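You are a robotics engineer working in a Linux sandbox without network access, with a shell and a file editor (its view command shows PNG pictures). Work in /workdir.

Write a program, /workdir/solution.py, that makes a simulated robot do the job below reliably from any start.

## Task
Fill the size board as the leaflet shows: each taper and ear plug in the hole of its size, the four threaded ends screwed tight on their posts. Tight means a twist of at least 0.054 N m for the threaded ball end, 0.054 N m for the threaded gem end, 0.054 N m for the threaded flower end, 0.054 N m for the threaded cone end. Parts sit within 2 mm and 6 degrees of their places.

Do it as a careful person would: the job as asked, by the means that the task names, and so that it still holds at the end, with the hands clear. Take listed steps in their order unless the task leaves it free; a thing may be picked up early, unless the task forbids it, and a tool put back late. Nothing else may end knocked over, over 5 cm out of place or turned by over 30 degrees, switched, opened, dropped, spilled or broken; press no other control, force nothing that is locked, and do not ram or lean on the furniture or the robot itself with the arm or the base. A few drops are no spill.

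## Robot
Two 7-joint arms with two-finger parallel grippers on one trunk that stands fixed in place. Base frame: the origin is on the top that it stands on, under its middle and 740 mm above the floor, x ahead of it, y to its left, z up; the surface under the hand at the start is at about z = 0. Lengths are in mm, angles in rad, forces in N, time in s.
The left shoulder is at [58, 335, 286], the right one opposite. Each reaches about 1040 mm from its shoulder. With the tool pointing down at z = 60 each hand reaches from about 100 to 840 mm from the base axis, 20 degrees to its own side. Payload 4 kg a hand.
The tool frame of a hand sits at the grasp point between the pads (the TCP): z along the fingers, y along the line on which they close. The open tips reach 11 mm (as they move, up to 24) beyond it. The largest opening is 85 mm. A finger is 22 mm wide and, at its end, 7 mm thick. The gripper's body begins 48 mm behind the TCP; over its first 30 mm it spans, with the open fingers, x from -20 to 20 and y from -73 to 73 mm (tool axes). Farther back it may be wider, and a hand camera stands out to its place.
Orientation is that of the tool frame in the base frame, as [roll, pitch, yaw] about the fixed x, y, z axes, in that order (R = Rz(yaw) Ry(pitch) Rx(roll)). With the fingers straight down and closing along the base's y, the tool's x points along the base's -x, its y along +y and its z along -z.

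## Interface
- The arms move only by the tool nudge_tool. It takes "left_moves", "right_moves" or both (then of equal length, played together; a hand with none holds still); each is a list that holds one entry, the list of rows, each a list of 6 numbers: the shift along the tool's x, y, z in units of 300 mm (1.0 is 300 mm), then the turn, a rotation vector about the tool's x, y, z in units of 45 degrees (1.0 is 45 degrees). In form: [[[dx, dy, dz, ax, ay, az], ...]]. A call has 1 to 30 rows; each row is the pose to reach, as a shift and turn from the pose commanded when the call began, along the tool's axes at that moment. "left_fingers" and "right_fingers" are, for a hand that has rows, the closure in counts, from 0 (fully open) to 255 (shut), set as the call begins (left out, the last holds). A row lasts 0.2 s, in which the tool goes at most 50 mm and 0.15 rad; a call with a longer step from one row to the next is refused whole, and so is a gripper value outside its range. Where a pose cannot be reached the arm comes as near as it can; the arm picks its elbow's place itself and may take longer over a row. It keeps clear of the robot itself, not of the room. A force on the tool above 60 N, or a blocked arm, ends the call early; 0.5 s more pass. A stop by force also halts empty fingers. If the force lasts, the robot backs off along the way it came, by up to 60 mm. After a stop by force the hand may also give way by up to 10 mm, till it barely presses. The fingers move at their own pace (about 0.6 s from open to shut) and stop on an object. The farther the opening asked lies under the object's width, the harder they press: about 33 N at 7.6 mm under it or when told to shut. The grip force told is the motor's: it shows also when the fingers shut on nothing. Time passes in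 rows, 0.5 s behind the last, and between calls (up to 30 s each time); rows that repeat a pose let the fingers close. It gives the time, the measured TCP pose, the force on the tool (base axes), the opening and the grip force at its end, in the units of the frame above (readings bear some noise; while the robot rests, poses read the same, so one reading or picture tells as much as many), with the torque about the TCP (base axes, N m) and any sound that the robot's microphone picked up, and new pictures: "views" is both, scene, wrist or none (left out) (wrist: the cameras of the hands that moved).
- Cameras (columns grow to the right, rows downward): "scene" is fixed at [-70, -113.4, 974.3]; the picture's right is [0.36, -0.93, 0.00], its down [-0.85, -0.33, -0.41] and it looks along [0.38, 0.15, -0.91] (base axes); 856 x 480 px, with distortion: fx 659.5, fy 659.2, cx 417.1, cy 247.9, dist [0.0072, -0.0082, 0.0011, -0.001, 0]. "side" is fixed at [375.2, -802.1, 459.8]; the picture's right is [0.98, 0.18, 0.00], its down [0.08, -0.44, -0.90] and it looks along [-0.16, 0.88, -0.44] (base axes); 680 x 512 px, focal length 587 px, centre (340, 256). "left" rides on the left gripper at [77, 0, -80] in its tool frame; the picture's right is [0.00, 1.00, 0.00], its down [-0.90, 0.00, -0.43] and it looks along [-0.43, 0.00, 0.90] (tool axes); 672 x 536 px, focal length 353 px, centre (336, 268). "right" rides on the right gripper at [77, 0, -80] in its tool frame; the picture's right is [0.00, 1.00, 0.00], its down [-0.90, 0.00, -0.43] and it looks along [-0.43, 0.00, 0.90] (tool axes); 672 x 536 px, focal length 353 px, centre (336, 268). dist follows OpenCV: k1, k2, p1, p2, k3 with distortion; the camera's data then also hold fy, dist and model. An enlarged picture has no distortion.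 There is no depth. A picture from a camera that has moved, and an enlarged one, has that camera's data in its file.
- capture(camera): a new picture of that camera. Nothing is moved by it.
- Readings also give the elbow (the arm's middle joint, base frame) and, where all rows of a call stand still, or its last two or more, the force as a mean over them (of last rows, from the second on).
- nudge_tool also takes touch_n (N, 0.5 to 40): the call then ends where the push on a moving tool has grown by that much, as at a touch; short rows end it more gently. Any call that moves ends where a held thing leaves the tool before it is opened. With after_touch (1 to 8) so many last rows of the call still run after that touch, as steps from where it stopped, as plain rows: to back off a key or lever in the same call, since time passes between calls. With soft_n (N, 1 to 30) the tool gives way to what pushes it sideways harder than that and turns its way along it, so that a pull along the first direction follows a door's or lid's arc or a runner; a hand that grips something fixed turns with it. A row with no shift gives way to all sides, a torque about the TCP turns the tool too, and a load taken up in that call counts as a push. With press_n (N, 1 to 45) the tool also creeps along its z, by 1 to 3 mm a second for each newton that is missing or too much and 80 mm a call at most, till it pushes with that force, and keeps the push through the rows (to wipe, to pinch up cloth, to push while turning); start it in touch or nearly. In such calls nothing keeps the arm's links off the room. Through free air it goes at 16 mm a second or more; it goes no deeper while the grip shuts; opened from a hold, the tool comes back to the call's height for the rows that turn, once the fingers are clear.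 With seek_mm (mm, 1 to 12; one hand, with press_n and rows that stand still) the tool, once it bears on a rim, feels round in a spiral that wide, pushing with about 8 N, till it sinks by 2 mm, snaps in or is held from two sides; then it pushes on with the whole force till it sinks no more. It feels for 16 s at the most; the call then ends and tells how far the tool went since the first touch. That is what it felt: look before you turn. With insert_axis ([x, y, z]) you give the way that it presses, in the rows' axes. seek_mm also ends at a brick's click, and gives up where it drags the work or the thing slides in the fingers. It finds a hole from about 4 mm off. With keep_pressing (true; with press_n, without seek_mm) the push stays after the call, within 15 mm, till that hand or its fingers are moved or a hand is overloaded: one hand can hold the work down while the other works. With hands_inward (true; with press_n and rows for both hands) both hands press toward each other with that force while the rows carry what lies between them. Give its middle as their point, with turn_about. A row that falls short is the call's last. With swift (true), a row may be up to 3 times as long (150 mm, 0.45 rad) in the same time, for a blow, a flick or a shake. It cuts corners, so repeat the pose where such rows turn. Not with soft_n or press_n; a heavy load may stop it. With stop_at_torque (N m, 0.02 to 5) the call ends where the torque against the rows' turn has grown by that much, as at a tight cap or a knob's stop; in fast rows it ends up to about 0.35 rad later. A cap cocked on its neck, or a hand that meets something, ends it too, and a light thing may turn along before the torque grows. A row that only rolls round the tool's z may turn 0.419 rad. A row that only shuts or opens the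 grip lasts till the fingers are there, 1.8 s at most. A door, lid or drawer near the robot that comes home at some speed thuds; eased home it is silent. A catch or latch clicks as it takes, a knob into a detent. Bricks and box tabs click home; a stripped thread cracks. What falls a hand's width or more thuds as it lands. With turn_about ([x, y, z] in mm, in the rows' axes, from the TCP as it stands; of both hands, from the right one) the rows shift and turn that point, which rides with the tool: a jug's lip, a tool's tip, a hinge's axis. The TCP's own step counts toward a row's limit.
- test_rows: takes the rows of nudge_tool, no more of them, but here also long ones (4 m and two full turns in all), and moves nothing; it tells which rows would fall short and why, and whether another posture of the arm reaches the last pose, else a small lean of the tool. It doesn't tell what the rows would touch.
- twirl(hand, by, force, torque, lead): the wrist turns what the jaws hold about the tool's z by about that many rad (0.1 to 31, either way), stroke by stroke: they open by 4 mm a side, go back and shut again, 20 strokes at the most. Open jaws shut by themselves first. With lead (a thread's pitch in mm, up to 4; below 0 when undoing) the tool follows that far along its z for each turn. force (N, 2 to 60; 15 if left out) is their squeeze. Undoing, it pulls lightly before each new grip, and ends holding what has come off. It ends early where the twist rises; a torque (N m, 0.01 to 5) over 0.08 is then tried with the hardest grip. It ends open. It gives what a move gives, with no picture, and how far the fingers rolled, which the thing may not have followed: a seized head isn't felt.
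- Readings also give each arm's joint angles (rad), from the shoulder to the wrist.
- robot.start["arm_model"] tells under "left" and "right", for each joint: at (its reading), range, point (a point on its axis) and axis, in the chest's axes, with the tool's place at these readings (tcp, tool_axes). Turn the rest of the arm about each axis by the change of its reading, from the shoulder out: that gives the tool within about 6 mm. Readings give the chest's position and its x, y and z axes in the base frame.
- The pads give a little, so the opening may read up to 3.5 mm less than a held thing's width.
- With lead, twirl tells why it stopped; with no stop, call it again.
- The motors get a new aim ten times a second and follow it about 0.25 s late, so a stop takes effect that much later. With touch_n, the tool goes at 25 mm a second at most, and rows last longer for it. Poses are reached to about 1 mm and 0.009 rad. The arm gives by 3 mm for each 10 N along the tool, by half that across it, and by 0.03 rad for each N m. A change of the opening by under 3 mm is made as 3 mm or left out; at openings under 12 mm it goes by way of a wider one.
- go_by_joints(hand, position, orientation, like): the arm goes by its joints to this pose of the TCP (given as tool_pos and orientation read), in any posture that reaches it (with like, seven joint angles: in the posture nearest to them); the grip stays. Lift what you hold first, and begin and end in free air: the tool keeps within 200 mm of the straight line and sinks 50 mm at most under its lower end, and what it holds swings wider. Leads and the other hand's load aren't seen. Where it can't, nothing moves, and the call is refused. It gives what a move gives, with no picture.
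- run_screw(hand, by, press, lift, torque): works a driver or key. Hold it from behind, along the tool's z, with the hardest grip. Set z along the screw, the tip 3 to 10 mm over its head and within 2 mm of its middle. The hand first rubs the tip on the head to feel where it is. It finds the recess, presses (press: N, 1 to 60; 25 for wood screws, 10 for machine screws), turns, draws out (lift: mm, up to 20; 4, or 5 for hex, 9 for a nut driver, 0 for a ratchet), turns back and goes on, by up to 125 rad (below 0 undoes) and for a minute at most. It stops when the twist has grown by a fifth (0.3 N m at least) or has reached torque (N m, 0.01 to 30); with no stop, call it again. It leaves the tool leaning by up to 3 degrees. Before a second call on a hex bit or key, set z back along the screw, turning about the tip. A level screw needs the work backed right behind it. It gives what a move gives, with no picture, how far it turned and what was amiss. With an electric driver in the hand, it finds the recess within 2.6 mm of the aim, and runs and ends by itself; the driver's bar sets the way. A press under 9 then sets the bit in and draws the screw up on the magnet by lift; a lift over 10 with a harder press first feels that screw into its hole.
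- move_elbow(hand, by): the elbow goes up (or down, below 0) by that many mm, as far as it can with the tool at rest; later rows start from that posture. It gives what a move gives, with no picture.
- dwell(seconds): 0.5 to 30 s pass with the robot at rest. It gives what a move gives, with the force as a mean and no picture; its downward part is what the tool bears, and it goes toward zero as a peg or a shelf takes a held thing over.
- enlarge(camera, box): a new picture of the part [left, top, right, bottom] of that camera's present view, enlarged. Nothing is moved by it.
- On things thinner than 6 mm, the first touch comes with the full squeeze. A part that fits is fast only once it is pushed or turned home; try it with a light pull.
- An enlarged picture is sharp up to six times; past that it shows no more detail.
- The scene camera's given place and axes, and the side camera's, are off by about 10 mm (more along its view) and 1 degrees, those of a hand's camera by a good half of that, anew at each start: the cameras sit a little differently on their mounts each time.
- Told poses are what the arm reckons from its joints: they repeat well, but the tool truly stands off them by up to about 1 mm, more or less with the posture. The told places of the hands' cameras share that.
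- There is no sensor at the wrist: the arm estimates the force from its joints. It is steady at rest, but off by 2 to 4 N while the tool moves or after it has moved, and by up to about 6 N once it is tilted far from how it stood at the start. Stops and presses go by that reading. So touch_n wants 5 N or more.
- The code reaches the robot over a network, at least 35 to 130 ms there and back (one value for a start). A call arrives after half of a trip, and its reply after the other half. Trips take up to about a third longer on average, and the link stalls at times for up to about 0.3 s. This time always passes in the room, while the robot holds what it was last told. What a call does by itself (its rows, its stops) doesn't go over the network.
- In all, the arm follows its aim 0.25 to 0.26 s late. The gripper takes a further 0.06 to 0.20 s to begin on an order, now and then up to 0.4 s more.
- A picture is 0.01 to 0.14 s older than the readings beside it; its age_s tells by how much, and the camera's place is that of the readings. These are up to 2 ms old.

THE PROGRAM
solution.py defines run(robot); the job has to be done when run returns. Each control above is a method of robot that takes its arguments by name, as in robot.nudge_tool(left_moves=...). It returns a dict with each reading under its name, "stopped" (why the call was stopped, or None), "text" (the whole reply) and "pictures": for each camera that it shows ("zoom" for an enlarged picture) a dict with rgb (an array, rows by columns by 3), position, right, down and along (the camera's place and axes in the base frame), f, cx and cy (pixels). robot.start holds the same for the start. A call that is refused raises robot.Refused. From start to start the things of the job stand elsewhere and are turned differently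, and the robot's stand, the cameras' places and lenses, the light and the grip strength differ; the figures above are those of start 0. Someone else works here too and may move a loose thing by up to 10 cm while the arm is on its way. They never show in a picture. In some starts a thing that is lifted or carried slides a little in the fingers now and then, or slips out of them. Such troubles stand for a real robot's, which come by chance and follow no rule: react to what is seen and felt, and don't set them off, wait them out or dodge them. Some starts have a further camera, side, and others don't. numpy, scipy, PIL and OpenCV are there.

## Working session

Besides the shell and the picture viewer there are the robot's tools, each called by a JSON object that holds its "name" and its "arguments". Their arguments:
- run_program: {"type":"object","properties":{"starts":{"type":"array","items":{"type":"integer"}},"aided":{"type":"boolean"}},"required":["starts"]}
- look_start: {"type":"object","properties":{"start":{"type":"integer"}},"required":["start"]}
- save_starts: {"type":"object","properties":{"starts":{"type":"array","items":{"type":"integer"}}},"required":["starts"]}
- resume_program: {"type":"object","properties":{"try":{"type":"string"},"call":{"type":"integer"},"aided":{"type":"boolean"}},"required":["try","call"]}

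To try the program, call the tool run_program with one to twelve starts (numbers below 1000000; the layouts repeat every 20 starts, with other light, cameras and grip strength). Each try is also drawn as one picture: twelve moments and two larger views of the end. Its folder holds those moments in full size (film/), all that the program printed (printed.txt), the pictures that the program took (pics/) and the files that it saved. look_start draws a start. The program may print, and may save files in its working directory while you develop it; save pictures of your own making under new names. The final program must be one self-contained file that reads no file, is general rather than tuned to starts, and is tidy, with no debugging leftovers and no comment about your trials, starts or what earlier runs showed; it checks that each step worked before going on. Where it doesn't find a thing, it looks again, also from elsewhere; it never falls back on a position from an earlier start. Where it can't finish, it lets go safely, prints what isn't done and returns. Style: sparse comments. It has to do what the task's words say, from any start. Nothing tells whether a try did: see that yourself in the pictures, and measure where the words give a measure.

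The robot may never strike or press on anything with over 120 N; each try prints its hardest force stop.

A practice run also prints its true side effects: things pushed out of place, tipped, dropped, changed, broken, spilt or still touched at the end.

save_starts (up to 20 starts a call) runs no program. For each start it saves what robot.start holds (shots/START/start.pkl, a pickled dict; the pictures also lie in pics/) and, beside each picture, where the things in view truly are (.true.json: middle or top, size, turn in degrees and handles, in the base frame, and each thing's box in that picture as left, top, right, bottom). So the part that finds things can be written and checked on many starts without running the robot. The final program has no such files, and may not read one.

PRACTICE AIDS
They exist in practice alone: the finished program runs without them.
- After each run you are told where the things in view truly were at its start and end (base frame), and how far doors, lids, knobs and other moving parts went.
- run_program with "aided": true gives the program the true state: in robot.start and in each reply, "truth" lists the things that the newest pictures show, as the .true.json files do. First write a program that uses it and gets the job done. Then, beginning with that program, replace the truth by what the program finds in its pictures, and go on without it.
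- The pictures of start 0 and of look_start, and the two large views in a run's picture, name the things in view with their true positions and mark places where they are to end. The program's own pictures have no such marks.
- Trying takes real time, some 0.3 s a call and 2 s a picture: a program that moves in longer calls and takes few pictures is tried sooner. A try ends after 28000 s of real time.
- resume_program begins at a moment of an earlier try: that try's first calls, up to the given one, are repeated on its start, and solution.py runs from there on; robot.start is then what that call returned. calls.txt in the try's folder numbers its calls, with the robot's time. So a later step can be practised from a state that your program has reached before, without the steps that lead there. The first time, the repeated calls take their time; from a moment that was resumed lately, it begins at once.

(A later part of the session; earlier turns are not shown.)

```bash
cd /workdir; cat src/90_job.py
```

```text
# ---------------------------------------------------------------- the job

TWIST = 0.11  # N m; the ends count as tight from 0.054
LEAD = 0.7
ENTRY = {"taper": 8, "plug": 4, "end": 2.5}  # how far past the rim a foot has to get to count as in


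def aligned(axis, goal):
    """The least turn that brings one direction to another."""
    return from_rotvec(unit(np.cross(axis, goal)) * angle_between(axis, goal))


def shows_at_seat(view, part, room):
    """Whether the part is seen at its seat, and about as well as anywhere near it."""
    seat = room.seat(part)
    sight = PartSight(view, part, seat.apply(part.middle))
    there, near = (sight.search(seat, room.floor(seat.p), reach)[0] for reach in (1.5, 8))
    print("  check", part.name, round(there, 2), round(near, 2)) #D
    dump("seat", view, part, room.board) #D
    return there > max(CREDIBLE, near - 0.15)


class Transfer:
    """One part's way in one hand, from the approach to the release."""

    def __init__(self, scout, part):
        self.scout, self.room, self.part = scout, scout.room, part
        for other in self.room.pending():
            if other is not part and other.pose is not None and overlap(part, self.room.seat(part), other, other.pose):
                raise Setback(f"the {other.name} lies in its place")
        self.plan = Planner(self.room, scout.arms, part).plan()
        self.arm, self.grasp = self.plan.pick.arm, self.plan.grasp
        self.held = self.width = None  # the part in the tool's frame; the opening when it was gripped
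        print("  plan", self.arm.hand, self.grasp.goal, "angle", round(angle_between(-self.grasp.hold.axis, EZ) / DEG), "pitch", round(self.grasp.pitch / DEG), "open", round(self.plan.opening), "cost", round(self.plan.cost, 1), self.plan.put.pose.p.round()) #D

    def run(self):
        try:
            seated = self.room.at_seat(self.part) and self.grasp.goal == "board"
            self.grip()
            if not seated:
                self.lift()
            if self.grasp.goal != "board":
                return self.put_down(self.plan.put)
            if not seated:
                self.insert()
            self.push_home()
        except (Setback, Halt):
            self.give_up()
            raise

    @property
    def foot(self):
        return (self.arm.pose @ self.held).p

    def holding(self):
        least = 4 if self.grasp.goal == "aside" else 2 * self.part.pieces[0][-1, 1] - 3.5
        return least < self.arm.width < self.grasp.width + 2.5

    def slide(self, pose, **options):
        stopped = self.arm.slide(pose, **options)
        if stopped:
            raise Setback(stopped)

    def aim_at_part(self):
        """Looks at the part from where the approach begins, and gives that pose anew."""
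        part = self.part
        sight = PartSight(self.arm.look(part.centre, part.height + 55), part, part.centre)
        match = sight.match(part.pose, part.floor, 8)
        score, pose, _ = fit_part([sight], match.pose, part.floor, [5, 5, 0.02, 0.05, 0.05, 2])
        print("  near", round(score, 2), (pose.p - part.pose.p).round(1)) #D
        if score < CREDIBLE or norm(pose.p - part.pose.p) > 6:
            dump("near", sight.view, part, part.pose) #D
            raise Setback(f"the {part.name} isn't where it was")
        start = self.plan.pick.pose.shifted(pose.apply(part.middle) - part.centre)
        if part.lies:
            start = pose @ part.pose.inverse() @ self.plan.pick.pose
        part.pose = pose
        return start

    def grip(self):
        arm, part = self.arm, self.part
        part.tries += 1
        part.failures.append((self.grasp.goal, self.plan.pick.pose.R))
        arm.fingers(self.plan.opening)
        self.scout.go(self.plan.pick)
        start = self.aim_at_part()
        goal = start.shifted(self.grasp.back * start.axis)
        self.slide(start.shifted(5 * start.axis))
        arm.slide(goal, touch_n=10)
        if norm(arm.pose.p - goal.p) < 2.5:
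            arm.fingers(max(self.grasp.width - 22, 0))
        print("  grip", arm.width, round(self.grasp.width, 1), (arm.pose.p - goal.p).round(1)) #D
        if not self.holding():
            arm.fingers(self.plan.opening)
            arm.slide(start)
            raise Setback(f"the fingers didn't get hold of the {part.name}")
        self.held, self.width, part.pose = arm.pose.inverse() @ part.pose, arm.width, None
        if self.grasp.goal != "aside":
            self.held = self.centred(self.held)
        spheres = part.spheres()
        arm.load = np.c_[self.held.apply(spheres[:, :3]), spheres[:, 3] + 2]

    def centred(self, held):
        """The nearest pose in the tool's frame that lies square between the fingers."""
        frame = aligned(held.axis, unit(held.axis * [1, 0, 1])) @ held.R
        return Pose(held.apply(self.part.middle) * [1, 0, 1] - frame @ self.part.middle, frame)

    def lift(self):
        arm = self.arm
        self.slide(arm.aim.shifted((max(self.part.floor - self.foot[2], 0) + 4) * EZ))
        self.slide(arm.aim.shifted(-30 * arm.aim.axis))
        self.measure_held()
        self.part.failures.clear()

    def measure_held(self):
        """Sees how the part sits in the fingers. Gives how far it has moved in them."""
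        arm, part, before = self.arm, self.part, self.held
        if not self.holding():
            raise Setback(f"the {part.name} slipped out")
        if self.grasp.goal == "aside":
            return 0.0
        pose = arm.pose @ self.centred(before)
        centre = pose.apply(part.middle)
        view = arm.look(centre, part.height + 45)
        sight = PartSight(view, part, centre, held=True)
        slid = (arm.pose.inverse() @ sight.match(pose, -FAR, 7, arm.pose.axis).pose)
        fits = [fit_part([sight], guess, -FAR, [2, 0.1, 0.1, 0.3, 3, 0.3], arm.pose.R)
                for guess in (pose, arm.pose @ self.centred(slid))]
        score, fitted, _ = fits[int(fits[1].score > fits[0].score + 0.05)]
        new = arm.pose.inverse() @ fitted #D
        print("  held", [round(float(f.score), 2) for f in fits], (new.p - self.held.p).round(1), (to_rotvec(new.R @ self.held.R.T) / DEG).round(1), "w", arm.width) #D
        if score < 0.5 or norm(new.p - self.held.p) > 2: dump("held", view, part, pose) #D
        if score > CREDIBLE:
            self.held = arm.pose.inverse() @ fitted
        return norm(self.held.p - before.p)

    def placed(self, foot, axis=EZ):
        """The tool's pose that brings the held part's foot there, with this axis."""
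        frame = aligned(self.arm.aim.R @ self.held.axis, axis) @ self.arm.aim.R
        return Pose(foot - frame @ self.held.p, frame)

    def lower(self, goal):
        """Moves toward the goal till something is felt."""
        self.arm.slide(goal, step=2.0, touch_n=6)

    def release(self, back):
        arm = self.arm
        arm.fingers(release_width(self.grasp))
        self.held, arm.load = None, arm.load[:0]
        self.slide(arm.aim.shifted(-back * arm.aim.axis))

    def put_down(self, put):
        arm, part = self.arm, self.part
        self.scout.go(put)
        self.measure_held()
        planned = put.pose.shifted(-30 * EZ) @ self.grasp.hold.inverse()
        self.slide(self.placed(planned.p + 6 * EZ, planned.axis), touch_n=12)
        self.lower(arm.aim.shifted(-11 * EZ))
        print("  down", (self.foot - planned.p).round(1), arm.read("contact_force")) #D
        arm.slide(arm.pose.shifted(0.7 * EZ))
        heading = np.arctan2(planned.axis[1], planned.axis[0])
        tilt = 0 if self.grasp.goal == "standing" else abs(self.grasp.pitch)
        part.pose, part.floor = part.resting(planned.apply(part.middle) * [1, 1, 0], tilt, heading), 0
        self.release(self.grasp.back)

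    def over_seat(self, height):
        return self.placed(self.room.board.apply(np.r_[self.part.seat[:2], height]))

    def sight_board(self, slack):
        return self.scout.sight_board(self.arm.look(), slack, self.part.solids(self.arm.pose @ self.held))

    def check_hold(self, moved=0.0):
        """Gives up if the part is seen to have moved in the fingers, or if their opening tells so."""
        if not self.holding():
            raise Setback(f"the {self.part.name} slipped out")
        if moved > 2.5 or abs(self.arm.width - self.width) > 1.3 + 2 * self.part.ragged:
            raise Setback(f"the {self.part.name} slid in the fingers")

    def insert(self):
        arm, part = self.arm, self.part
        self.check_hold()
        self.scout.go(self.plan.put)
        if not self.sight_board(15):
            self.scout.review_board([arm])
            self.scout.go(Planner(self.room, [arm], part).put(arm, self.grasp))
            if not self.sight_board(15):
                raise Setback("the board isn't found")
        self.check_hold(self.measure_held())
        self.slide(self.over_seat(HOVER - 5))
        self.slide(self.over_seat(part.rim + 12), touch_n=12)
        self.sight_board(3)
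        self.check_hold(self.measure_held())
        self.slide(self.over_seat(part.rim + 4), touch_n=12)
        self.lower(self.over_seat(part.seat[2] - 2))
        print("  touch", (self.foot - self.room.seat(part).p).round(1), arm.read("contact_force")) #D
        self.check_hold()

    def push_home(self):
        arm, part, seat = self.arm, self.part, self.room.seat(self.part)
        inside = part.rim - ENTRY[part.family]
        arm.press(8, rows=6)
        print("  press", (self.foot - seat.p).round(1), arm.read("contact_force")) #D
        if self.foot[2] > inside:
            arm.press(8, seek_mm=3)
            print("  seek", (self.foot - seat.p).round(1), self.scout.rig.reading["stopped"]) #D
        self.check_hold()
        if self.foot[2] > inside or norm((self.foot - seat.p)[:2]) > 4:
            raise Setback(f"the {part.name} doesn't go in")
        part.pose, part.floor = seat, float(self.room.floor(seat.p))
        threaded = part.family == "end" and self.screw() > 4 * np.pi
        self.release(self.grasp.back)
        self.scout.sight_board(arm.look(), 4)
        if not (threaded or shows_at_seat(arm.look(part.centre, part.height + 55), part, self.room)):
            raise Setback(f"the {part.name} doesn't sit right")
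        part.pose, part.done = self.room.seat(part), True

    def screw(self):
        """Turns the end till two tries in a row stop at the twist. Gives how far it has turned."""
        arm, self.held, tight, turned = self.arm, None, 0, 0.0
        start = arm.pose.p
        for _ in range(7):
            reply = self.scout.rig.call("twirl", hand=arm.hand, by=25, force=18, torque=TWIST, lead=LEAD)
            arm.aim, turned = arm.pose, turned + reply["fingers rolled"]
            print("  twirl", reply["fingers rolled"], reply["strokes"], (arm.pose.p - self.room.seat(self.part).p).round(1), reply["stopped"]) #D
            print("  joints", arm.q, arm.read("elbow")) #D
            tight = tight + 1 if any(word in (reply["stopped"] or "") for word in ("twist", "too hard")) else 0
            if tight == 2:
                return turned
            if reply["stopped"] and not tight or norm((arm.pose.p - start)[:2]) > 5:
                break
        self.release(self.grasp.back)
        raise Setback(f"the {self.part.name} doesn't get tight")

    def give_up(self):
        """Leaves the part on the table, if it is still in the hand, and the hand in free air."""
        arm, part = self.arm, self.part
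        if self.held is None:
            return
        below = self.foot * [1, 1, 0]
        arm.slide(arm.pose.shifted(max(HOVER - self.foot[2], 0) * EZ))
        if self.holding():
            self.grasp = self.grasp._replace(goal="standing" if self.grasp.goal == "board" else self.grasp.goal)
            with contextlib.suppress(Setback):
                return self.put_down(Planner(self.room, self.scout.arms, part).put(arm, self.grasp))
        if self.held is not None and self.holding():
            self.lower(arm.pose.shifted(-self.foot[2] * EZ))
        if part.pose is None:
            part.pose = part.resting(below, 0, 0)
        self.release(10)


class Job(Scout):
    def prepare(self):
        for step in (self.find_room, *(functools.partial(self.calibrate, arm) for arm in self.arms), self.survey):
            for attempt in range(4):
                try:
                    step()
                    break
                except Setback as error:
                    if attempt == 3:
                        raise
                    print(f"Looking again: {error}.")

    def fit(self, part):
        """Tries to get one part to its seat. Gives what stood in the way, if it didn't."""
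        setbacks = []
        for _ in range(30):
            print("PART", part.name, round(self.rig.reading["clock"])) #D
            try:
                if part.pose is not None and self.inspect(part):
                    Transfer(self, part).run()
                else:
                    self.survey()
                    raise Setback("it isn't found" if part.pose is None else "it was elsewhere")
            except Setback as error:
                print(f"Setback with the {part.name}: {error}.")
                setbacks.append(str(error))
            if part.done:
                return None
            if setbacks and setbacks.count(setbacks[-1]) > (1 if part.pose is None else 6):
                break
        return setbacks[-1] if setbacks else "it doesn't come to stand"

    def check(self):
        """Looks over the board; a taper or plug that shows at its seat in no view counts as not done."""
        doubtful, room = [part for part in self.room.parts if part.done and part.family != "end"], self.room
        for bearing in (0, 45, -45, 180):
            if doubtful:
                view = self.show(room.board.apply([0, 0, 30]), 300, slant=30, bearing=bearing).look(room.board.p, 300)
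                self.sight_board(view, 6)
                doubtful = [part for part in doubtful if not shows_at_seat(view, part, room)]
        for part in doubtful:
            part.done = False


def run(robot):
    job, reasons = Job(robot), {}
    try:
        job.prepare()
        for _ in range(3):
            reasons = {part: job.fit(part) for part in job.room.pending()}
            job.check()
            if not job.room.pending():
                break
    except (Setback, Halt) as error:
        print(f"Stopped: {error}.")
    for arm in job.arms:
        with contextlib.suppress(Setback):
            job.park(arm)
    for part in job.room.pending():
        print(f"Not done: the {part.name} ({reasons.get(part) or 'not seen at its place'}).")
```

```bash
cd /workdir; cat src/55_room.py src/80_scout.py
```

```text
# ---------------------------------------------------------------- the table and what stands on it

CELL = 2.5
MAP_X, MAP_Y = np.arange(-200, 900, CELL), np.arange(-1000, 1000, CELL)
FAR = 3000


def map_cell(point):
    return np.searchsorted(MAP_Y[:-1], point[1]), np.searchsorted(MAP_X[:-1], point[0])


def table_map(views, z, hiding=()):
    """The shares of wood, dark and pale at each place of a level, and whether any view shows wood there."""
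    grid = np.stack([*np.meshgrid(MAP_X, MAP_Y), np.full((len(MAP_Y), len(MAP_X)), z)], -1)
    total, wood = np.zeros(grid.shape, np.float32), np.zeros(grid.shape[:2], bool)
    for view in views:
        pixels = view.project(grid).astype(np.float32)
        seen = view.within(pixels, view.clear(hiding))
        surfaces = cv2.remap(view.surfaces(), pixels, None, cv2.INTER_LINEAR) * seen[..., None]
        total += surfaces
        wood |= cv2.blur(surfaces[..., 0], (3, 3)) > 0.7
    return *np.moveaxis(total / np.maximum(total.sum(-1, keepdims=True), 1e-3), -1, 0), wood


def match_pattern(patches, yaws, area):
    """Where in an area a pattern of rectangles (map, range of x, range of |y|) lies best: its pose and score."""
    i, j, w, h = cv2.boundingRect(area.astype(np.uint8))
    reach = int(max(np.hypot(np.abs(xs).max(), ys[1]) for _, xs, ys in patches) / CELL) + 1
    offsets = np.stack(np.meshgrid(*[np.arange(-reach, reach + 1) * CELL] * 2), -1)
    best = (None, -np.inf)
    for yaw in yaws:
        x, y = np.moveaxis(offsets @ turn(EZ, yaw)[:2, :2], -1, 0)
        scores = []
        for layer, xs, ys in patches:
            kernel = ((x >= xs[0]) & (x <= xs[1]) & (np.abs(y) >= ys[0]) & (np.abs(y) <= ys[1])).astype(np.float32)
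            scores.append(cv2.filter2D(layer[j:j + h, i:i + w].astype(np.float32), -1, kernel / kernel.sum()))
        _, top, _, at = cv2.minMaxLoc(0.7 * np.mean(scores, 0) + 0.3 * np.min(scores, 0))
        if top > best[1]:
            best = (flat_pose(MAP_X[i + at[0]], MAP_Y[j + at[1]], yaw), top)
    return best


def match_turned(patches, span, area):
    pose, _ = match_pattern(patches, np.arange(-span, span, 10) * DEG, area)
    return match_pattern(patches, np.arctan2(pose.R[1, 0], pose.R[0, 0]) + np.arange(-5, 6) * DEG, area)


def slab(pose, size, margin=0.0):
    x, y, top = size
    return box(pose, [-x - margin, -y - margin, -10], [x + margin, y + margin, top])


class Room:
    """What is known of the walls and of the things on the table."""

    def __init__(self, arms):
        links = np.vstack([p + r[:, None] for p, r in (arm.chain.link_spheres(arm.q) for arm in arms)])
        # Until the walls are seen, the arms keep to the space that they span already.
        self.back = max(arm.pose.p[0] for arm in arms) + 190
        self.left = max(links[:, 1].max() + 30, arms[0].chain.shoulder[1] + 130)
        self.ground = min(arm.pose.p[2] for arm in arms) - 30
        self.right = self.leaflet = self.board = self.rack = self.pad = self.wood = self.table = None
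        self.parts = leaflet_parts()

    def walls(self):
        return [box(ORIGIN, [-FAR, -FAR, -200], [FAR, FAR, self.ground]),
                box(ORIGIN, [self.back - 5, -FAR, 0], [FAR, FAR, FAR]),
                box(ORIGIN, [-FAR, self.left - 5, 0], [FAR, FAR, FAR]),
                box(ORIGIN, [self.back - 105, -FAR, 225], [FAR, FAR, 420])]  # goods on the wall's hooks

    def leaflet_solids(self):
        if self.leaflet is None:
            return []
        w, depth, height = LEAFLET
        return [box(self.leaflet @ LEAFLET_FACE, [-4.5, -w - 8, -2], [85, w + 8, height + 43]),
                box(self.leaflet, [-5, -w - 8, 0], [depth, w + 8, 8])]

    def board_solids(self):
        if self.board is None:
            return []
        w = BOARD_HALF_WIDTH
        posts = [cylinder(self.board.apply(p.seat * [1, 1, 0]), self.board.apply(p.seat + 6 * EZ), POST_RADIUS)
                 for p in self.parts if p.family == "end" and not p.done]
        return posts + [box(self.board, [a, -w, -10], [b, w, top]) for a, b, top in BOARD_STEPS]

    def tray_solids(self, margin=2.0):
        return [slab(pose, size, margin) for pose, size in ((self.rack, RACK), (self.pad, PAD)) if pose is not None]

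    def part_solids(self, but=None):
        return [s for p in self.parts if p is not but and p.pose is not None for s in p.solids(p.pose)]

    def solids(self, but=None):
        return self.walls() + self.leaflet_solids() + self.board_solids() + self.tray_solids() + self.part_solids(but)

    def floor(self, points):
        """The height of what lies under each point: the table, the pad, the rack or the board."""
        height = np.zeros(points.shape[:-1])
        slabs = [(pose, -x, x, y, top) for pose, (x, y, top) in ((self.pad, PAD), (self.rack, RACK)) if pose is not None]
        for pose, front, back, side, top in slabs + [(self.board, a, b, BOARD_HALF_WIDTH, z) for a, b, z in BOARD_STEPS]:
            x, y, _ = np.moveaxis(pose.inverse().apply(points), -1, 0)
            height = np.where((x > front) & (x < back) & (np.abs(y) < side), top, height)
        return height

    def settle(self, part, place, heading):
        """How a long part lies with its middle over place, maybe across steps; and the lowest floor under it."""
        tilts, along = np.arange(56, 125, 2)[:, None] * DEG, np.linspace(0, part.height, 16) - part.height / 2
        floors = self.floor(place + (along * np.sin(tilts))[..., None] * turn(EZ, heading)[:, 0])
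        radii = np.interp(along + part.height / 2, *part.profile.T)
        heights = (floors + radii * np.sin(tilts) - along * np.cos(tilts)).max(1)
        k = np.argmin(heights - 0.15 * part.height * np.cos(tilts[:, 0]))
        frame = turn(EZ, heading) @ turn(EY, tilts[k, 0])
        return Pose(np.r_[place[:2], heights[k]] - frame @ part.middle, frame), floors[k].min()

    def uneven(self, part, pose):
        """Whether there are steps or holes under a part."""
        floors = self.floor(pose.apply(part.cloud[::6]))
        return np.ptp(floors) > 0 or floors[0] in SUNK

    def doubt(self, part, pose, floor):
        """What speaks against a part resting so: an unusual tilt, or another floor under it."""
        beneath = self.floor(pose.apply(part.middle) + 3 * np.vstack([circle(8), EZ]))
        astray = 0 if part.family == "taper" and pose.axis[2] < 0.7 else np.mean(beneath != floor)
        return 0.15 * astray + 0.04 * (pose.axis[2] < -0.5) + 0.01 * (pose.axis[2] < 0.9)

    def screens(self, part):
        """What could be taken for the part: the leaflet's print and the seated parts; if it is black, more."""
        screens = [s for p in self.parts if p.done for s in p.solids(p.pose)]
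        screens.append(box(self.leaflet @ LEAFLET_FACE, [0, -LEAFLET[0] - 5, 10], [1, LEAFLET[0] + 5, LEAFLET[2] + 43]))
        if part.colour == BLACK:
            (front, back, top), w = BOARD_STEPS[0], BOARD_HALF_WIDTH
            corners = [(front, w), (front, -w), (back, -w), (back, w)]
            screens += [box(self.board, [*a, 0], [*b, top]) for a, b in zip(corners, np.roll(corners, 1, 0))]
            screens += [cylinder(*self.board.apply([p.seat * [1, 1, 0] + z * EZ for z in (top, p.rim)]), p.radius)
                        for p in self.pending()]
            screens += [] if self.rack is None else [slab(self.rack, RACK)]
        return screens

    def on_table(self, point):
        return self.table[map_cell(point)]

    def seat(self, part):
        return self.board @ Pose(part.seat, np.eye(3))

    def at_seat(self, part):
        return norm((part.pose.p - self.seat(part).p) / [3, 3, 4]) < 1 and part.pose.axis[2] > 0.98

    def move_board(self, pose):
        self.board = pose
        for part in self.parts:
            if part.done:
                part.pose = self.seat(part)

    def pending(self):
        return [part for part in self.parts if not part.done]

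    def map_walls(self, views):
        """Finds the table's top, the walls at its far and left edges, and the leaflet."""
        _, _, pale, wood = table_map(views, 0)
        _, labels, stats, _ = cv2.connectedComponentsWithStats(cv2.dilate(wood.astype(np.uint8), np.ones((15, 15))))
        wood = wood & (labels == 1 + stats[1:, cv2.CC_STAT_AREA].argmax())
        xs, ys = MAP_X[wood.sum(0) * CELL > 70], MAP_Y[wood.sum(1) * CELL > 100]
        table = ((MAP_X >= xs[0]) & (MAP_X <= xs[-1])) & ((MAP_Y >= ys[0]) & (MAP_Y <= ys[-1]))[:, None]
        w, depth, _ = LEAFLET
        patches = [(pale, (2, 20), (0, w - 3)), (~wood, (20, depth - 20), (0, w - 3)), (wood, (-20, -2), (0, w)),
                   (wood, (0, 60), (w + 3, w + 25)), (~wood, (3, 60), (w - 25, w - 3))]
        leaflet, score = match_turned(patches, 40, table)
        if score < 0.6:
            raise Setback("the leaflet isn't found")
        self.wood, self.table, self.leaflet = wood, table, leaflet
        self.back, self.left, self.right, self.ground = xs[-1], ys[-1], ys[0], min(self.ground, TALLEST)

    def map_board(self, view):
        (front, back, _), (step, _, z), _ = BOARD_STEPS
        _, dark, pale, _ = table_map([view], z, self.leaflet_solids())
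        w = BOARD_HALF_WIDTH
        patches = [(dark, (front + 3, step - 3), (0, w)), (pale, (step + 3, step + 25), (0, w)),
                   (pale, (step + 25, back - 3), (0, w)), (1 - dark, (front - 25, front - 5), (0, w)),
                   (1 - dark, (front, step), (w + 4, w + 24)), (dark, (front + 3, step - 3), (w - 24, w - 4))]
        board, score = match_turned(patches, 180, self.table)
        if score < 0.6:
            raise Setback("the board isn't found")
        self.move_board(board)

    def map_trays(self, views):
        self.pad = self.rack = None
        for name, (x, y, top), border in (("pad", PAD, 5), ("rack", RACK, 0)):
            _, dark, pale, _ = table_map(views, top, self.leaflet_solids() + self.board_solids() + self.tray_solids())
            grey, x, y = (dark + pale) * self.table, x - border, y - border
            patches = [(grey, (-x, x), (0, y)), (grey, (-x, x), (y - 10, y)), (1 - grey, (-x, x), (y + 1, y + 11)),
                       (grey, (-x, 10 - x), (0, y)), (1 - grey, (-x - 11, -x - 1), (0, y)),
                       (grey, (x - 10, x), (0, y)), (1 - grey, (x + 1, x + 11), (0, y))]
            pose, score = match_turned(patches, 90, self.table)
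            setattr(self, name, pose if score > 0.62 else None)
# ---------------------------------------------------------------- looking round

def tool_frames(yaws, pitches, rolls=(0,)):
    yaw, pitch, roll = (a.ravel() * DEG for a in np.meshgrid(yaws, pitches, rolls))
    return turn(EZ, yaw) @ turn(EY, pitch) @ turn(EX, roll) @ DOWN


MOST_KNOCKS, MOST_SECONDS = 4, 10000
GAZE_FRAMES = tool_frames(np.arange(0, 360, 22.5), (-35, -20, -5, 10, 25, 40), (0, 25, -25))


def side_of(arm):
    return np.sign(arm.chain.shoulder[1])


class Scout:
    """Moves the hands through free air and finds things with their cameras."""

    def __init__(self, robot):
        self.rig = Rig(robot)
        self.arms = list(self.rig.arms.values())
        self.room = Room(self.arms)
        self.overviews, self.surveys = [], 0

    def obstacles(self, arm):
        """What an arm has to keep clear of once the other is parked."""
        return self.room.solids() + arm.own_solids(arm.other.home and arm.other.home.q)

    def best_move(self, arm, poses, price, solids=None):
        solids = solids or self.obstacles(arm)
        spheres = np.vstack([hand_spheres(arm.width), arm.load])
        return cheapest(arm, poses, np.where(arm.hand_gap(poses, solids, spheres, 20) < 12, np.inf, price), solids)

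    def go(self, move):
        if not np.isfinite(move.cost):
            raise Setback("no arm gets there")
        if move is not move.arm.home:
            self.park(move.arm.other)
        move.arm.travel(move.q, move.pose, self.room.solids())

    def park(self, arm):
        if arm.home and np.abs(arm.q - arm.home.q).max() > 0.3:
            self.go(arm.home)

    def standby(self, arm, sideways, keen, ahead):
        """A high place for the hand, as far out to its side as there is room, up to so many mm."""
        y, yaw = (a.ravel() for a in np.meshgrid(np.arange(sideways, 150, -30.0), (0, 25 * DEG, -25 * DEG)))
        poses = Pose(side_of(arm) * np.outer(y, EY) + [ahead, 0, 400], turn(EZ, yaw) @ DOWN)
        return self.best_move(arm, poses, keen * (sideways - y) / 30 + 0.4 * np.abs(yaw), self.room.solids() + MAST)

    def gaze(self, arm, target, distance, slant=15, shun=(), bearing=None):
        """The best move that shows the target from this far, if it can be from none of the places in shun."""
        ray = GAZE_FRAMES @ arm.camera.mount.R @ unit(np.array([0, -0.1, 1]))
        eyes = target - distance * ray
        poses = Pose(eyes - GAZE_FRAMES @ arm.camera.mount.p, GAZE_FRAMES)
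        price = np.abs(np.arccos(-ray[:, 2]) / DEG - slant) / 25 + np.abs(GAZE_FRAMES[:, 2, 1])
        for eye in shun:
            price += np.maximum(45 - np.arccos(np.clip(ray @ unit(target - eye), -1, 1)) / DEG, 0) / 10
        if bearing is not None:
            price += 2 * (1 + GAZE_FRAMES[:, :, 0] @ turn(EZ, bearing * DEG)[:, 0])
        screens = [s for s in self.obstacles(arm)[1:] + [arm.chain.column] if norm(s.pose.p - target) > 25]
        return self.best_move(arm, poses, price + 0.4 * (15 - sight_gap(eyes, target, screens)))

    def show(self, target, distance, arms=None, **wishes):
        """Brings a hand camera to look at the target; gives its arm."""
        if self.rig.knocks >= MOST_KNOCKS:
            raise Halt("the arms keep meeting things that aren't seen")
        if self.rig.reading["clock"] > MOST_SECONDS:
            raise Halt("the job takes too long")
        moves = [self.gaze(arm, target, distance, **wishes) for arm in arms or self.arms]
        for move in sorted(moves, key=lambda m: m.cost - side_of(m.arm) * target[1] / 100):
            with contextlib.suppress(Setback):
                self.go(move)
                return move.arm
        raise Setback("no camera gets a view")

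    def find_room(self):
        """Finds the walls and the leaflet from above, each time from another place."""
        ahead = (310, 350, 270, 390)[len(self.overviews) // 2]
        for arm in self.arms:
            self.go(self.standby(arm, 250, 0.1, ahead))
        for arm in self.arms:
            self.overviews.append(arm.look())
            self.overviews[-1].learn_wood()
        self.room.map_walls(self.overviews)
        for arm in self.arms:
            arm.home = self.standby(arm, 500, 0.3, 310)

    def find_board(self, arms=None):
        """Looks for the board where it was last, then along the table. Gives a view with the board in its middle."""
        room = self.room
        targets = [np.array([x, y, 0.0]) for x in (room.leaflet.p[0] - 150, 180) for y in (0, 220, -220)]
        for target in targets if room.board is None else [room.board.p] + targets:
            with contextlib.suppress(Setback):
                for _ in range(2):
                    view = self.show(target, 420, arms, slant=10, bearing=180).look()
                    room.map_board(view)
                    if norm((room.board.p - target) * [2, 1, 0]) < 140:
                        return view
                    target = room.board.p
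        raise Setback("the board isn't found")

    def calibrate(self, arm):
        """Finds how the camera sits on the hand, from views of the board."""
        room, camera, views = self.room, arm.camera, [self.find_board([arm])]
        for bearing in np.arange(0, 360, 90) + 20 * camera.calibrations:
            views.append(self.show(room.board.p, 250, [arm], slant=30, bearing=bearing).look())
        camera.calibrations += 1
        sights = [BoardSight(view, room.pending(), []) for view in views]
        board, share = fit_board(sights, room.board, 40, [camera])
        print("calibration", round(share, 2), (arm.camera.told.inverse() @ arm.camera.mount).p.round(1), board.p.round(1), (board.p - room.board.p).round()) #D
        if share < 0.6 or norm(camera.mount.p - camera.told.p) > 35:
            camera.mount = camera.told
            raise Setback("the views of the board disagree")
        camera.white = np.median(np.vstack([sight.white(board) for sight in sights]), 0)
        room.move_board(board)

    def review_board(self, arms=None):
        """Finds the board anew. If it shows nowhere clearly, it is taken to stand as before."""
        before = self.room.board
        with contextlib.suppress(Setback):
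            if self.sight_board(self.find_board(arms), 15):
                return
        self.room.move_board(before)

    def sight_board(self, view, slack, hiding=()):
        """Measures the board anew, up to slack mm from where it was. Tells whether it is there."""
        room = self.room
        board, share = fit_board([BoardSight(view, room.pending(), room.part_solids() + list(hiding))], room.board, slack)
        print("  board", round(share, 2), (board.p - room.board.p).round(1)) #D
        if share < 0.7 or norm(board.p - room.board.p) > 2: dump("board", view, room, slack, hiding) #D
        if share > 0.6:
            room.move_board(board)
        return share > 0.6

    def survey(self):
        """Looks over the table and takes stock of the loose parts; each time from other sides, later also farther."""
        room, views, first = self.room, [], self.surveys == 0
        room.ground = TALLEST
        if not first:
            self.review_board()
        rows = np.arange(min(room.left - 130, 420 if first else 600), -620 if first else max(room.right, -900), -180)
        for i, y in enumerate(rows):
            for j, x in list(enumerate((140, 380) if first else (30, 240, 450)))[::(-1) ** i]:
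                target = np.array([x, y, 0.0])
                target[0] += 50 * (clearance(MAST + [arm.chain.column for arm in self.arms], target) < 30)
                bearing = 90 + 180 * (i + j) + 70 * self.surveys
                with contextlib.suppress(Setback):
                    views.append(self.show(target, 330, slant=25, bearing=bearing).look(target, 380))
        self.surveys += 1
        room.map_walls(self.overviews + views)
        room.map_trays(views)
        take_stock(views, room.pending(), room)
        room.ground = 0

    def identify(self, views, part, near):
        """The best sighting of the part near a place, unless another part fits there better; else None."""
        placed = [p for p in self.room.parts if p is not part and p.pose is not None]
        rivals = [p for p in self.room.pending() if p is not part and p.resembles(part)]
        for seen in find_part(views, part, self.room, near):
            if seen.score < CREDIBLE or any(overlap(part, seen.pose, p, p.pose) for p in placed):
                continue
            if seen.score > CERTAIN or not any(s.score > seen.score + 0.05 and overlap(part, seen.pose, rival, s.pose)
                                               for rival in rivals for s in find_part(views, rival, self.room, near)):
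                return seen
        return None

    def inspect(self, part):
        """Measures how a loose part rests, from two sides, or three if in doubt. Tells whether it is there."""
        centre, views, seen = part.centre, [], None
        shun = [centre + 100 * (EZ + s * part.pose.axis) for s in (1, -1)] if abs(part.pose.axis[2]) < 0.7 else []
        while len(views) < 2 or len(views) < 3 and seen is not None and seen.score < CERTAIN:
            arm = self.show(centre, 220, slant=38, shun=shun + [view.eye.p for view in views])
            views.append(arm.look(centre, part.height + 80))
            if len(views) > 1:
                seen = self.identify(views, part, centre)
        if seen is None: dump("inspect", views, part, self.room) #D
        if seen is not None:
            print("  seen", len(views), round(seen.score, 2), seen.pose.apply(part.middle).round(1), round(angle_between(seen.pose.axis, EZ) / DEG), seen.floor) #D
            _, part.pose, part.floor = seen
        return seen is not None
```

```bash
cd /workdir; cat src/60_find.py; cat debug_tail.py; cat build.sh
```

```text
# ---------------------------------------------------------------- finding and measuring a part

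PIXELS_PER_MM = 3.0
DIRECTIONS = 8
CREDIBLE, CERTAIN = 0.38, 0.72  # the scores from which a match counts, and from which it needs no second thought
Sighting = namedtuple("Sighting", "score pose floor")


def hull_outline(pixels, points, spacing):
    """Evenly spaced points on the outline of a convex cloud, their outward normals, and the outline's sides."""
    corners = cv2.convexHull(pixels.astype(np.float32), returnPoints=False)[:, 0]
    corners = np.r_[corners, corners[0]]
    sides = np.diff(pixels[corners], axis=0)
    normals = unit(sides[:, ::-1] * [1, -1])
    run = np.r_[0, np.cumsum(norm(sides))]
    at = np.linspace(0, run[-1], int(run[-1] / spacing) + 3, endpoint=False)
    side = np.searchsorted(run, at, "right") - 1
    share = ((at - run[side]) / np.maximum(np.diff(run), 1e-9)[side])[:, None]
    spots = points[corners[side]] * (1 - share) + points[corners[side + 1]] * share
    return spots, normals[side], (normals, (normals * pixels[corners[:-1]]).sum(1))


def outside_by(hulls, pixels):
    gaps = [(pixels @ normals.T - levels).max(-1) for _, _, (normals, levels) in hulls]
    return np.min(gaps + [np.full(len(pixels), np.inf)], 0)


class PartSight:
    """The surroundings of a part in one view, made ready to match the part's outline and colour."""

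    def __init__(self, view, part, point, held=False):
        self.part = part
        self.view = view.patch(point, part.height + 50, PIXELS_PER_MM)
        self.centre, self.clear = self.view.centre, self.view.shown | held
        self.colour = self.view.likeness(part.colour)
        tones = self.view.smooth(0.8) / 255
        shade = cv2.GaussianBlur(tones.mean(-1), (0, 0), 2.5)[..., None] + 0.3 * view.level
        self.image = np.dstack([tones ** 1.6 / view.level ** 1.6, 0.25 * self.colour])
        dx, dy = (np.dstack([cv2.Sobel(tones, cv2.CV_32F, *d) / shade, cv2.Sobel(0.25 * self.colour, cv2.CV_32F, *d)])
                  for d in ((1, 0), (0, 1)))
        slopes = np.array([norm(c * dx + s * dy) for c, s, _ in circle(2 * DIRECTIONS)[:DIRECTIONS]], np.float32)
        across = np.maximum(slopes - 0.6 * np.roll(slopes, DIRECTIONS // 2, 0) - 0.05, 0)
        grow = cv2.getStructuringElement(cv2.MORPH_ELLIPSE, (2 * int(part.ragged * PIXELS_PER_MM) + 1,) * 2)
        edges = [cv2.dilate(a / (a + 0.2), grow) for a in across]
        self.maps = np.where(self.clear, edges + [self.colour], 0.25).astype(np.float32)

    def outline(self, pose, floor):
        """The part's visible edges (points, normals, raggedness), and pixels that should and shouldn't have its colour."""
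        part, view = self.part, self.view
        hulls = [hull_outline(view.project(pose.apply(cloud)), cloud, PIXELS_PER_MM) for cloud in part.clouds]
        eye = pose.inverse().apply(view.eye.p)[2]
        edges, inner, outer = [], [], []
        for k, (spots, ways, _) in enumerate(hulls):
            low, high = part.pieces[k][[0, -1], 0]
            nearer = [hull for j, hull in enumerate(hulls) if j > k and eye > high or j < k and eye < low]
            alike = [hull for j, hull in enumerate(hulls) if j != k and j in part.painted and k in part.painted]
            pixels, shown = view.project(pose.apply(spots)), pose.apply(spots)[:, 2] > floor - 1
            seam = (outside_by(alike, pixels) < -0.5) & (np.abs(spots[:, 2] - part.pieces[1][0, 0]) < 1)
            ragged = part.ragged * (k == 1)
            edges.append(np.c_[spots, ways, np.full(len(spots), ragged)][shown & ~seam & (outside_by(nearer, pixels) > -0.5)])
            middle = view.project(pose.apply(spots * [0, 0, 1]))
            inside = np.vstack([(middle + t * (pixels - middle))[shown][::2] for t in (0.35, 0.75)])
            (inner if k in part.painted else outer).append(inside[outside_by(nearer, inside) > 0])
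            if k in part.painted:
                ring = (pixels + (1.2 + ragged) * PIXELS_PER_MM * ways)[shown]
                outer.append(ring[outside_by(alike, ring) > PIXELS_PER_MM])
        edges = np.vstack(edges)
        return edges[:, :3], edges[:, 3:5], edges[:, 5], np.vstack(inner), np.vstack(outer)

    def scores(self, pose, floor, reach=0):
        """How well the part in this pose matches, for each shift in the picture up to reach pixels."""
        points, normals, _, inner, outer = self.outline(pose, floor)
        channels = np.rint(np.arctan2(normals[:, 1], normals[:, 0]) / np.pi * DIRECTIONS).astype(int) % DIRECTIONS
        windows = np.lib.stride_tricks.sliding_window_view(self.maps, (2 * reach + 1,) * 2, (1, 2))

        def mean(channel, pixels, unseen=0.0):
            x, y = np.clip(np.rint(pixels).astype(int) - reach, 0, windows.shape[1] - 1).T
            return (windows[channel, y, x].sum(0) + unseen * max(12 - len(x), 0)) / max(len(x), 12)

        colour = mean(DIRECTIONS, inner, 0.3) - mean(DIRECTIONS, outer)
        return np.sqrt(mean(channels, self.view.project(pose.apply(points))) * np.maximum(colour, 0))

    def slip(self, by):
        """Allows for an error of the camera's place, in mm along the picture's axes."""
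        self.view.centre = self.centre + PIXELS_PER_MM * by

    def search(self, pose, floor, reach):
        """The best score within reach mm in the picture, and the shift to it in pixels."""
        self.slip(0)
        reach = int(reach * PIXELS_PER_MM)
        _, score, _, at = cv2.minMaxLoc(cv2.GaussianBlur(self.scores(pose, floor, reach), (3, 3), 0))
        return score, np.array(at) - reach

    def match(self, pose, floor, reach, plane=EZ):
        """Shifts the pose within a plane to where it matches best."""
        score, shift = self.search(pose, floor, reach)
        middle, eye = pose.apply(self.part.middle), self.view.eye.p
        ray = self.view.ray(self.view.project(middle) + shift)
        return Sighting(score, pose.shifted(eye + ray * ((middle - eye) @ plane) / (ray @ plane) - middle), floor)

    def measure(self, pose, floor, reach):
        points, normals, ragged = self.outline(pose, floor)[:3]
        pixels = self.view.project(pose.apply(points))
        offsets, strength = edge_offsets(self.image, pixels, normals, (reach + ragged) * PIXELS_PER_MM)
        found = self.view.within(pixels, self.clear) & (strength > 0.02)
        self.points, self.normals = points[found], normals[found]
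        self.pixels = (pixels + offsets[:, None] * normals)[found]
        self.weights = (np.sqrt(np.abs(strength) / (np.abs(strength) + 0.08)) / (1 + 3 * ragged))[found]

    def misses(self, pose):
        gaps = ((self.view.project(pose.apply(self.points)) - self.pixels) * self.normals).sum(1)
        return self.weights * gaps / PIXELS_PER_MM


def fit_part(sights, pose, floor, leeway, axes=np.eye(3), slack=0.0):
    """Refines a pose. leeway: how far it may shift (mm) and turn (degrees) along axes; slack: how far views may differ."""
    part = sights[0].part
    middle = pose.apply(part.middle)
    slips = [sight.search(pose, floor, slack)[1] / PIXELS_PER_MM for sight in sights] if slack else []
    x, leeway = np.r_[np.zeros(6), np.ravel(slips)], np.r_[leeway, [0.7] * 2 * len(slips)]

    def unpack(x):
        for sight, by in zip(sights, x[6:].reshape(-1, 2)):
            sight.slip(by)
        frame = from_rotvec(axes @ x[3:6] * DEG) @ pose.R
        return Pose(middle + axes @ x[:3] - frame @ part.middle, frame)

    def misses(x):
        fitted = unpack(x)
        return np.concatenate([sight.misses(fitted) for sight in sights] + [np.repeat(0.2 * x / leeway, 6)])

    for reach in (1.6, 1.0, 0.7):
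        for sight in sights:
            sight.measure(unpack(x), floor, reach)
        x = least_squares(misses, x, loss="soft_l1", f_scale=0.2, x_scale=np.minimum(leeway, 3), max_nfev=6).x
    fitted = unpack(x)
    score = np.mean([sight.scores(fitted, floor)[0, 0] for sight in sights])
    return Sighting(score - 0.03 * np.sum(x[6:] ** 2) / len(sights), fitted, floor)


def colour_spots(view, part, room, near=None):
    """The middles of the blobs in the picture that have the part's colour and about its size, bulkiest first."""
    likeness = view.likeness(part.colour) * view.clear(room.screens(part))
    scale = view.scale(view.on_level(view.size / 2, 10))
    _, labels, stats, middles = cv2.connectedComponentsWithStats(
        (cv2.GaussianBlur(likeness, (0, 0), 1.5 * scale) > 0.35).astype(np.uint8))
    area = stats[1:, cv2.CC_STAT_AREA] / scale ** 2
    bulk = maximum(cv2.GaussianBlur(likeness, (0, 0), 3 * scale), labels, 1 + np.arange(len(area)))
    spots = [middles[1 + k] for k in np.argsort(bulk)[::-1] if 20 < area[k] < 5 * part.height * part.radius + 400]
    places = [view.on_level(spot, 10) for spot in spots]
    return [spot for spot, place in zip(spots, places)
            if room.on_table(place) and (near is None or norm(view.project(near) - spot) < 25 * scale)][:4]


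def resting_poses(view, part, room, spot):
    """The ways in which the part could rest, given that it shows at this pixel, with the floor round it."""
    seat = room.seat(part)
    if norm(view.on_level(spot, seat.apply(part.middle)[2]) - seat.apply(part.middle)) < 12:
        yield [(seat, float(room.floor(seat.p)))]
    is_long = part.family == "taper"
    if is_long:
        place = view.on_level(spot, room.floor(view.on_level(spot, 25)) + part.radius)
        yield [room.settle(part, place, h) for h in np.arange(0, 360, 10) * DEG]
    for floor in sorted({0, PAD[2], RACK[2], *(step[2] for step in BOARD_STEPS)}):
        sunk = [(SUNK[floor], 0)] if floor in SUNK else []
        for level, tilt in [(floor, tilt) for tilt in part.rests[:1 if is_long else None]] + sunk:
            rise = part.resting(np.zeros(3), tilt, 0).apply(part.middle)[2]
            place = view.on_level(spot, level + rise) - rise * EZ
            if floor in room.floor(place + 7 * np.vstack([circle(8), EZ])):
                headings = np.arange(0, 360, 360 if abs(np.sin(tilt)) < 0.1 else 15) * DEG
                yield [(part.resting(place, tilt, h), floor) for h in headings]


def guesses(view, part, room, spot):
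    """The resting poses that may explain a blob in one view."""
    sight = PartSight(view, part, view.on_level(spot, room.floor(view.on_level(spot, 15)) + part.height / 3))
    matches = []
    for poses in resting_poses(view, part, room, spot):
        found = sorted((sight.match(pose, floor, 4 + part.height / 8) for pose, floor in poses), key=lambda m: -m.score)
        for _ in range(3):
            matches += found[:1]
            found = [m for m in found if m.pose.axis @ found[0].pose.axis < 0.8]
    least = max([0.3] + [m.score - 0.2 for m in matches])
    return [m for m in matches if m.score > least]


class Witnesses:
    """Judges poses of a part by the views that show them best."""

    def __init__(self, views, part, room):
        self.views, self.part, self.room, self.sights = views, part, room, {}

    def of(self, pose):
        middle = pose.apply(self.part.middle)
        around = middle + self.part.radius * circle(6)
        seeing = [view for view in self.views if view.within(view.project(around), view.shown).all()]
        cell = tuple(np.rint(middle / 12))
        for view in sorted(seeing, key=lambda v: -v.scale(middle))[:3]:
            if (view, cell) not in self.sights:
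                self.sights[view, cell] = PartSight(view, self.part, middle)
            yield self.sights[view, cell]

    def glance(self, guess):
        scores = [sight.search(guess.pose, guess.floor, 4)[0] for sight in self.of(guess.pose)]
        return np.mean(scores or [0]) - self.room.doubt(self.part, guess.pose, guess.floor)

    def judge(self, guess):
        sights = list(self.of(guess.pose))
        wobble = 0.1 if abs(guess.pose.p[2] - guess.floor) < 0.1 else 0.7
        fit = fit_part(sights, guess.pose, guess.floor, [30, 30, 0.2, wobble, wobble, 30], slack=4)
        if len(sights) > 1 and self.room.uneven(self.part, guess.pose):  # it may lean on a step or in a hole
            free, rise = guess, 0.3 if self.part.family == "taper" and guess.pose.axis[2] > 0.9 else 10
            for _ in range(2):
                free = fit_part(sights, free.pose, guess.floor, [30, 30, rise, 30, 30, 30], slack=6)
            fit = free if free.score > fit.score + 0.06 else fit
        return fit._replace(score=fit.score - self.room.doubt(self.part, fit.pose, fit.floor) - 0.1 * (len(sights) == 1))


def find_part(views, part, room, near=None):
    """The sightings of a part, one for each place where its colour shows, best first."""
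    found = []
    for view in views:
        for spot in colour_spots(view, part, room, near):
            ray = unit(view.ray(spot))
            known = [norm(np.cross(ray, s.pose.apply(part.middle) - view.eye.p)) < 12 for s in found]
            if sum(known) < 2:
                witnesses = Witnesses(views, part, room)
                ranked = sorted(((witnesses.glance(g), g) for g in guesses(view, part, room, spot)), key=lambda r: -r[0])
                fits = [witnesses.judge(g) for score, g in ranked[:3] if score > max(0.3, ranked[0][0] - 0.1)]
                found += sorted(fits, key=lambda fit: -fit.score)[:1]
    sightings = []
    for fit in sorted(found, key=lambda fit: -fit.score):
        if not any(overlap(part, fit.pose, part, s.pose) for s in sightings):
            sightings.append(fit)
    return sightings


def overlap(part, pose, other, other_pose):
    return clearance(other.solids(other_pose), pose.apply(part.spheres()[:, :3])).min() < part.radius / 3


def take_stock(views, parts, room):
    """Gives each of these parts the place in the views that suits all best, or none."""
    sightings = [(s, k) for k, part in enumerate(parts) for s in find_part(views, part, room)
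                 if s.score > CREDIBLE and not any(overlap(part, s.pose, p, p.pose) for p in room.parts if p.done)]
    places, chosen = [], {}
    for sighting, k in sorted(sightings, key=lambda pair: -pair[0].score):
        same = [j for j, (pose, i) in enumerate(places) if overlap(parts[k], sighting.pose, parts[i], pose)]
        if not same:
            places.append((sighting.pose, k))
        chosen.setdefault((k, same[0] if same else len(places) - 1), sighting)
    scores = np.zeros((len(parts), len(places) + len(parts)))
    for pair, sighting in chosen.items():
        scores[pair] = sighting.score - CREDIBLE
    for pair in zip(*linear_sum_assignment(scores, maximize=True)):
        _, parts[pair[0]].pose, parts[pair[0]].floor = chosen.get(pair, (0, None, 0))
import sys, builtins, time, gzip, pickle, os, traceback
sys.path.insert(0, "/workdir")
import lib
def _print(*a, file=None, **k):
    if file is not None: return builtins.print(*a, file=file, **k)
    for name in ("log.txt", "trace.txt"):
        with open(name, "a") as f: builtins.print(*a, file=f, **k)
    if not str(a[0]).startswith((" ", "calib", "PART")): builtins.print(*a, **k)
n = [0]
def dump(tag, *objects):
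    n[0] += 1
    with gzip.open(f"dump_{n[0]:03d}_{tag}.pkl", "wb", compresslevel=1) as f: pickle.dump(objects, f)
    _print("  dump", n[0], tag)
lib.print, lib.dump = _print, dump
def run(robot):
    t = time.time(); c = time.process_time()
    if robot.start["clock"] > 1:
        start = dict(robot.dwell(seconds=0.5)); start["pictures"] = {h: robot.capture(camera=h)["pictures"][h] for h in lib.HANDS}
        start["arm_model"] = robot.start.get("arm_model") or pickle.load(open("/workdir/shots/6/start.pkl", "rb"))["arm_model"]
        class Proxy:
            def __getattr__(self, k, robot=robot): return start if k == "start" else getattr(robot, k)
        robot = Proxy()
    try: lib.run(robot)
    except Exception: _print("CRASH", traceback.format_exc()[-900:])
    _print("END real", round(time.time() - t), "cpu", round(time.process_time() - c))

if os.path.exists("/workdir/DROP"):
    import numpy as np
    _insert, _dropped, _rng = lib.Transfer.insert, set(), [None]
    _lift = lib.Transfer.lift
    def lift(self):
        self.origin = self.foot.copy(); _lift(self)
    def insert(self):
        if _rng[0] is None: _rng[0] = np.random.default_rng(int(abs(self.origin[0] * 1000)))
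        rng, arm = _rng[0], self.arm
        if self.part.name in _dropped or rng.random() > float(open("/workdir/DROP").read()): return _insert(self)
        _dropped.add(self.part.name)
        if rng.random() < 0.7: self.scout.go(self.plan.put)
        else: arm.slide(arm.aim.shifted(max(100 - self.foot[2], 0) * lib.EZ))
        way = lib.unit(rng.normal(0, 1, 3) * [1, 1, 0])
        arm.slide(arm.aim.shifted(-way * rng.uniform(0, 40) + 10 * lib.EZ))
        _print("DROP", self.part.name, self.foot.round())
        shift = arm.aim.R.T @ way * 45 / 300
        arm.nudge([np.r_[shift * k / 3, 0, 0, 0] for k in (1, 2, 3)], **{arm.hand + "_fingers": 90}); arm.aim = arm.pose
        arm.fingers(0)
        raise lib.Setback("dropped for practice")
    lib.Transfer.insert, lib.Transfer.lift = insert, lift
#!/bin/bash
cd /workdir
python3 - "$1" <<'PY'
import glob,sys
t='\n\n'.join(open(f).read().strip('\n')+'\n' for f in sorted(glob.glob('src/*.py')))
open('lib.py','w').write(t)
if sys.argv[1]=='final': open('solution.py','w').write(''.join(l for l in t.splitlines(True) if not l.rstrip().endswith('#D')))
if sys.argv[1]=='debug': open('solution.py','w').write(open('debug_tail.py').read())
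PY
python3 -c "import ast;ast.parse(open('/workdir/lib.py').read())" && wc -l lib.py
```

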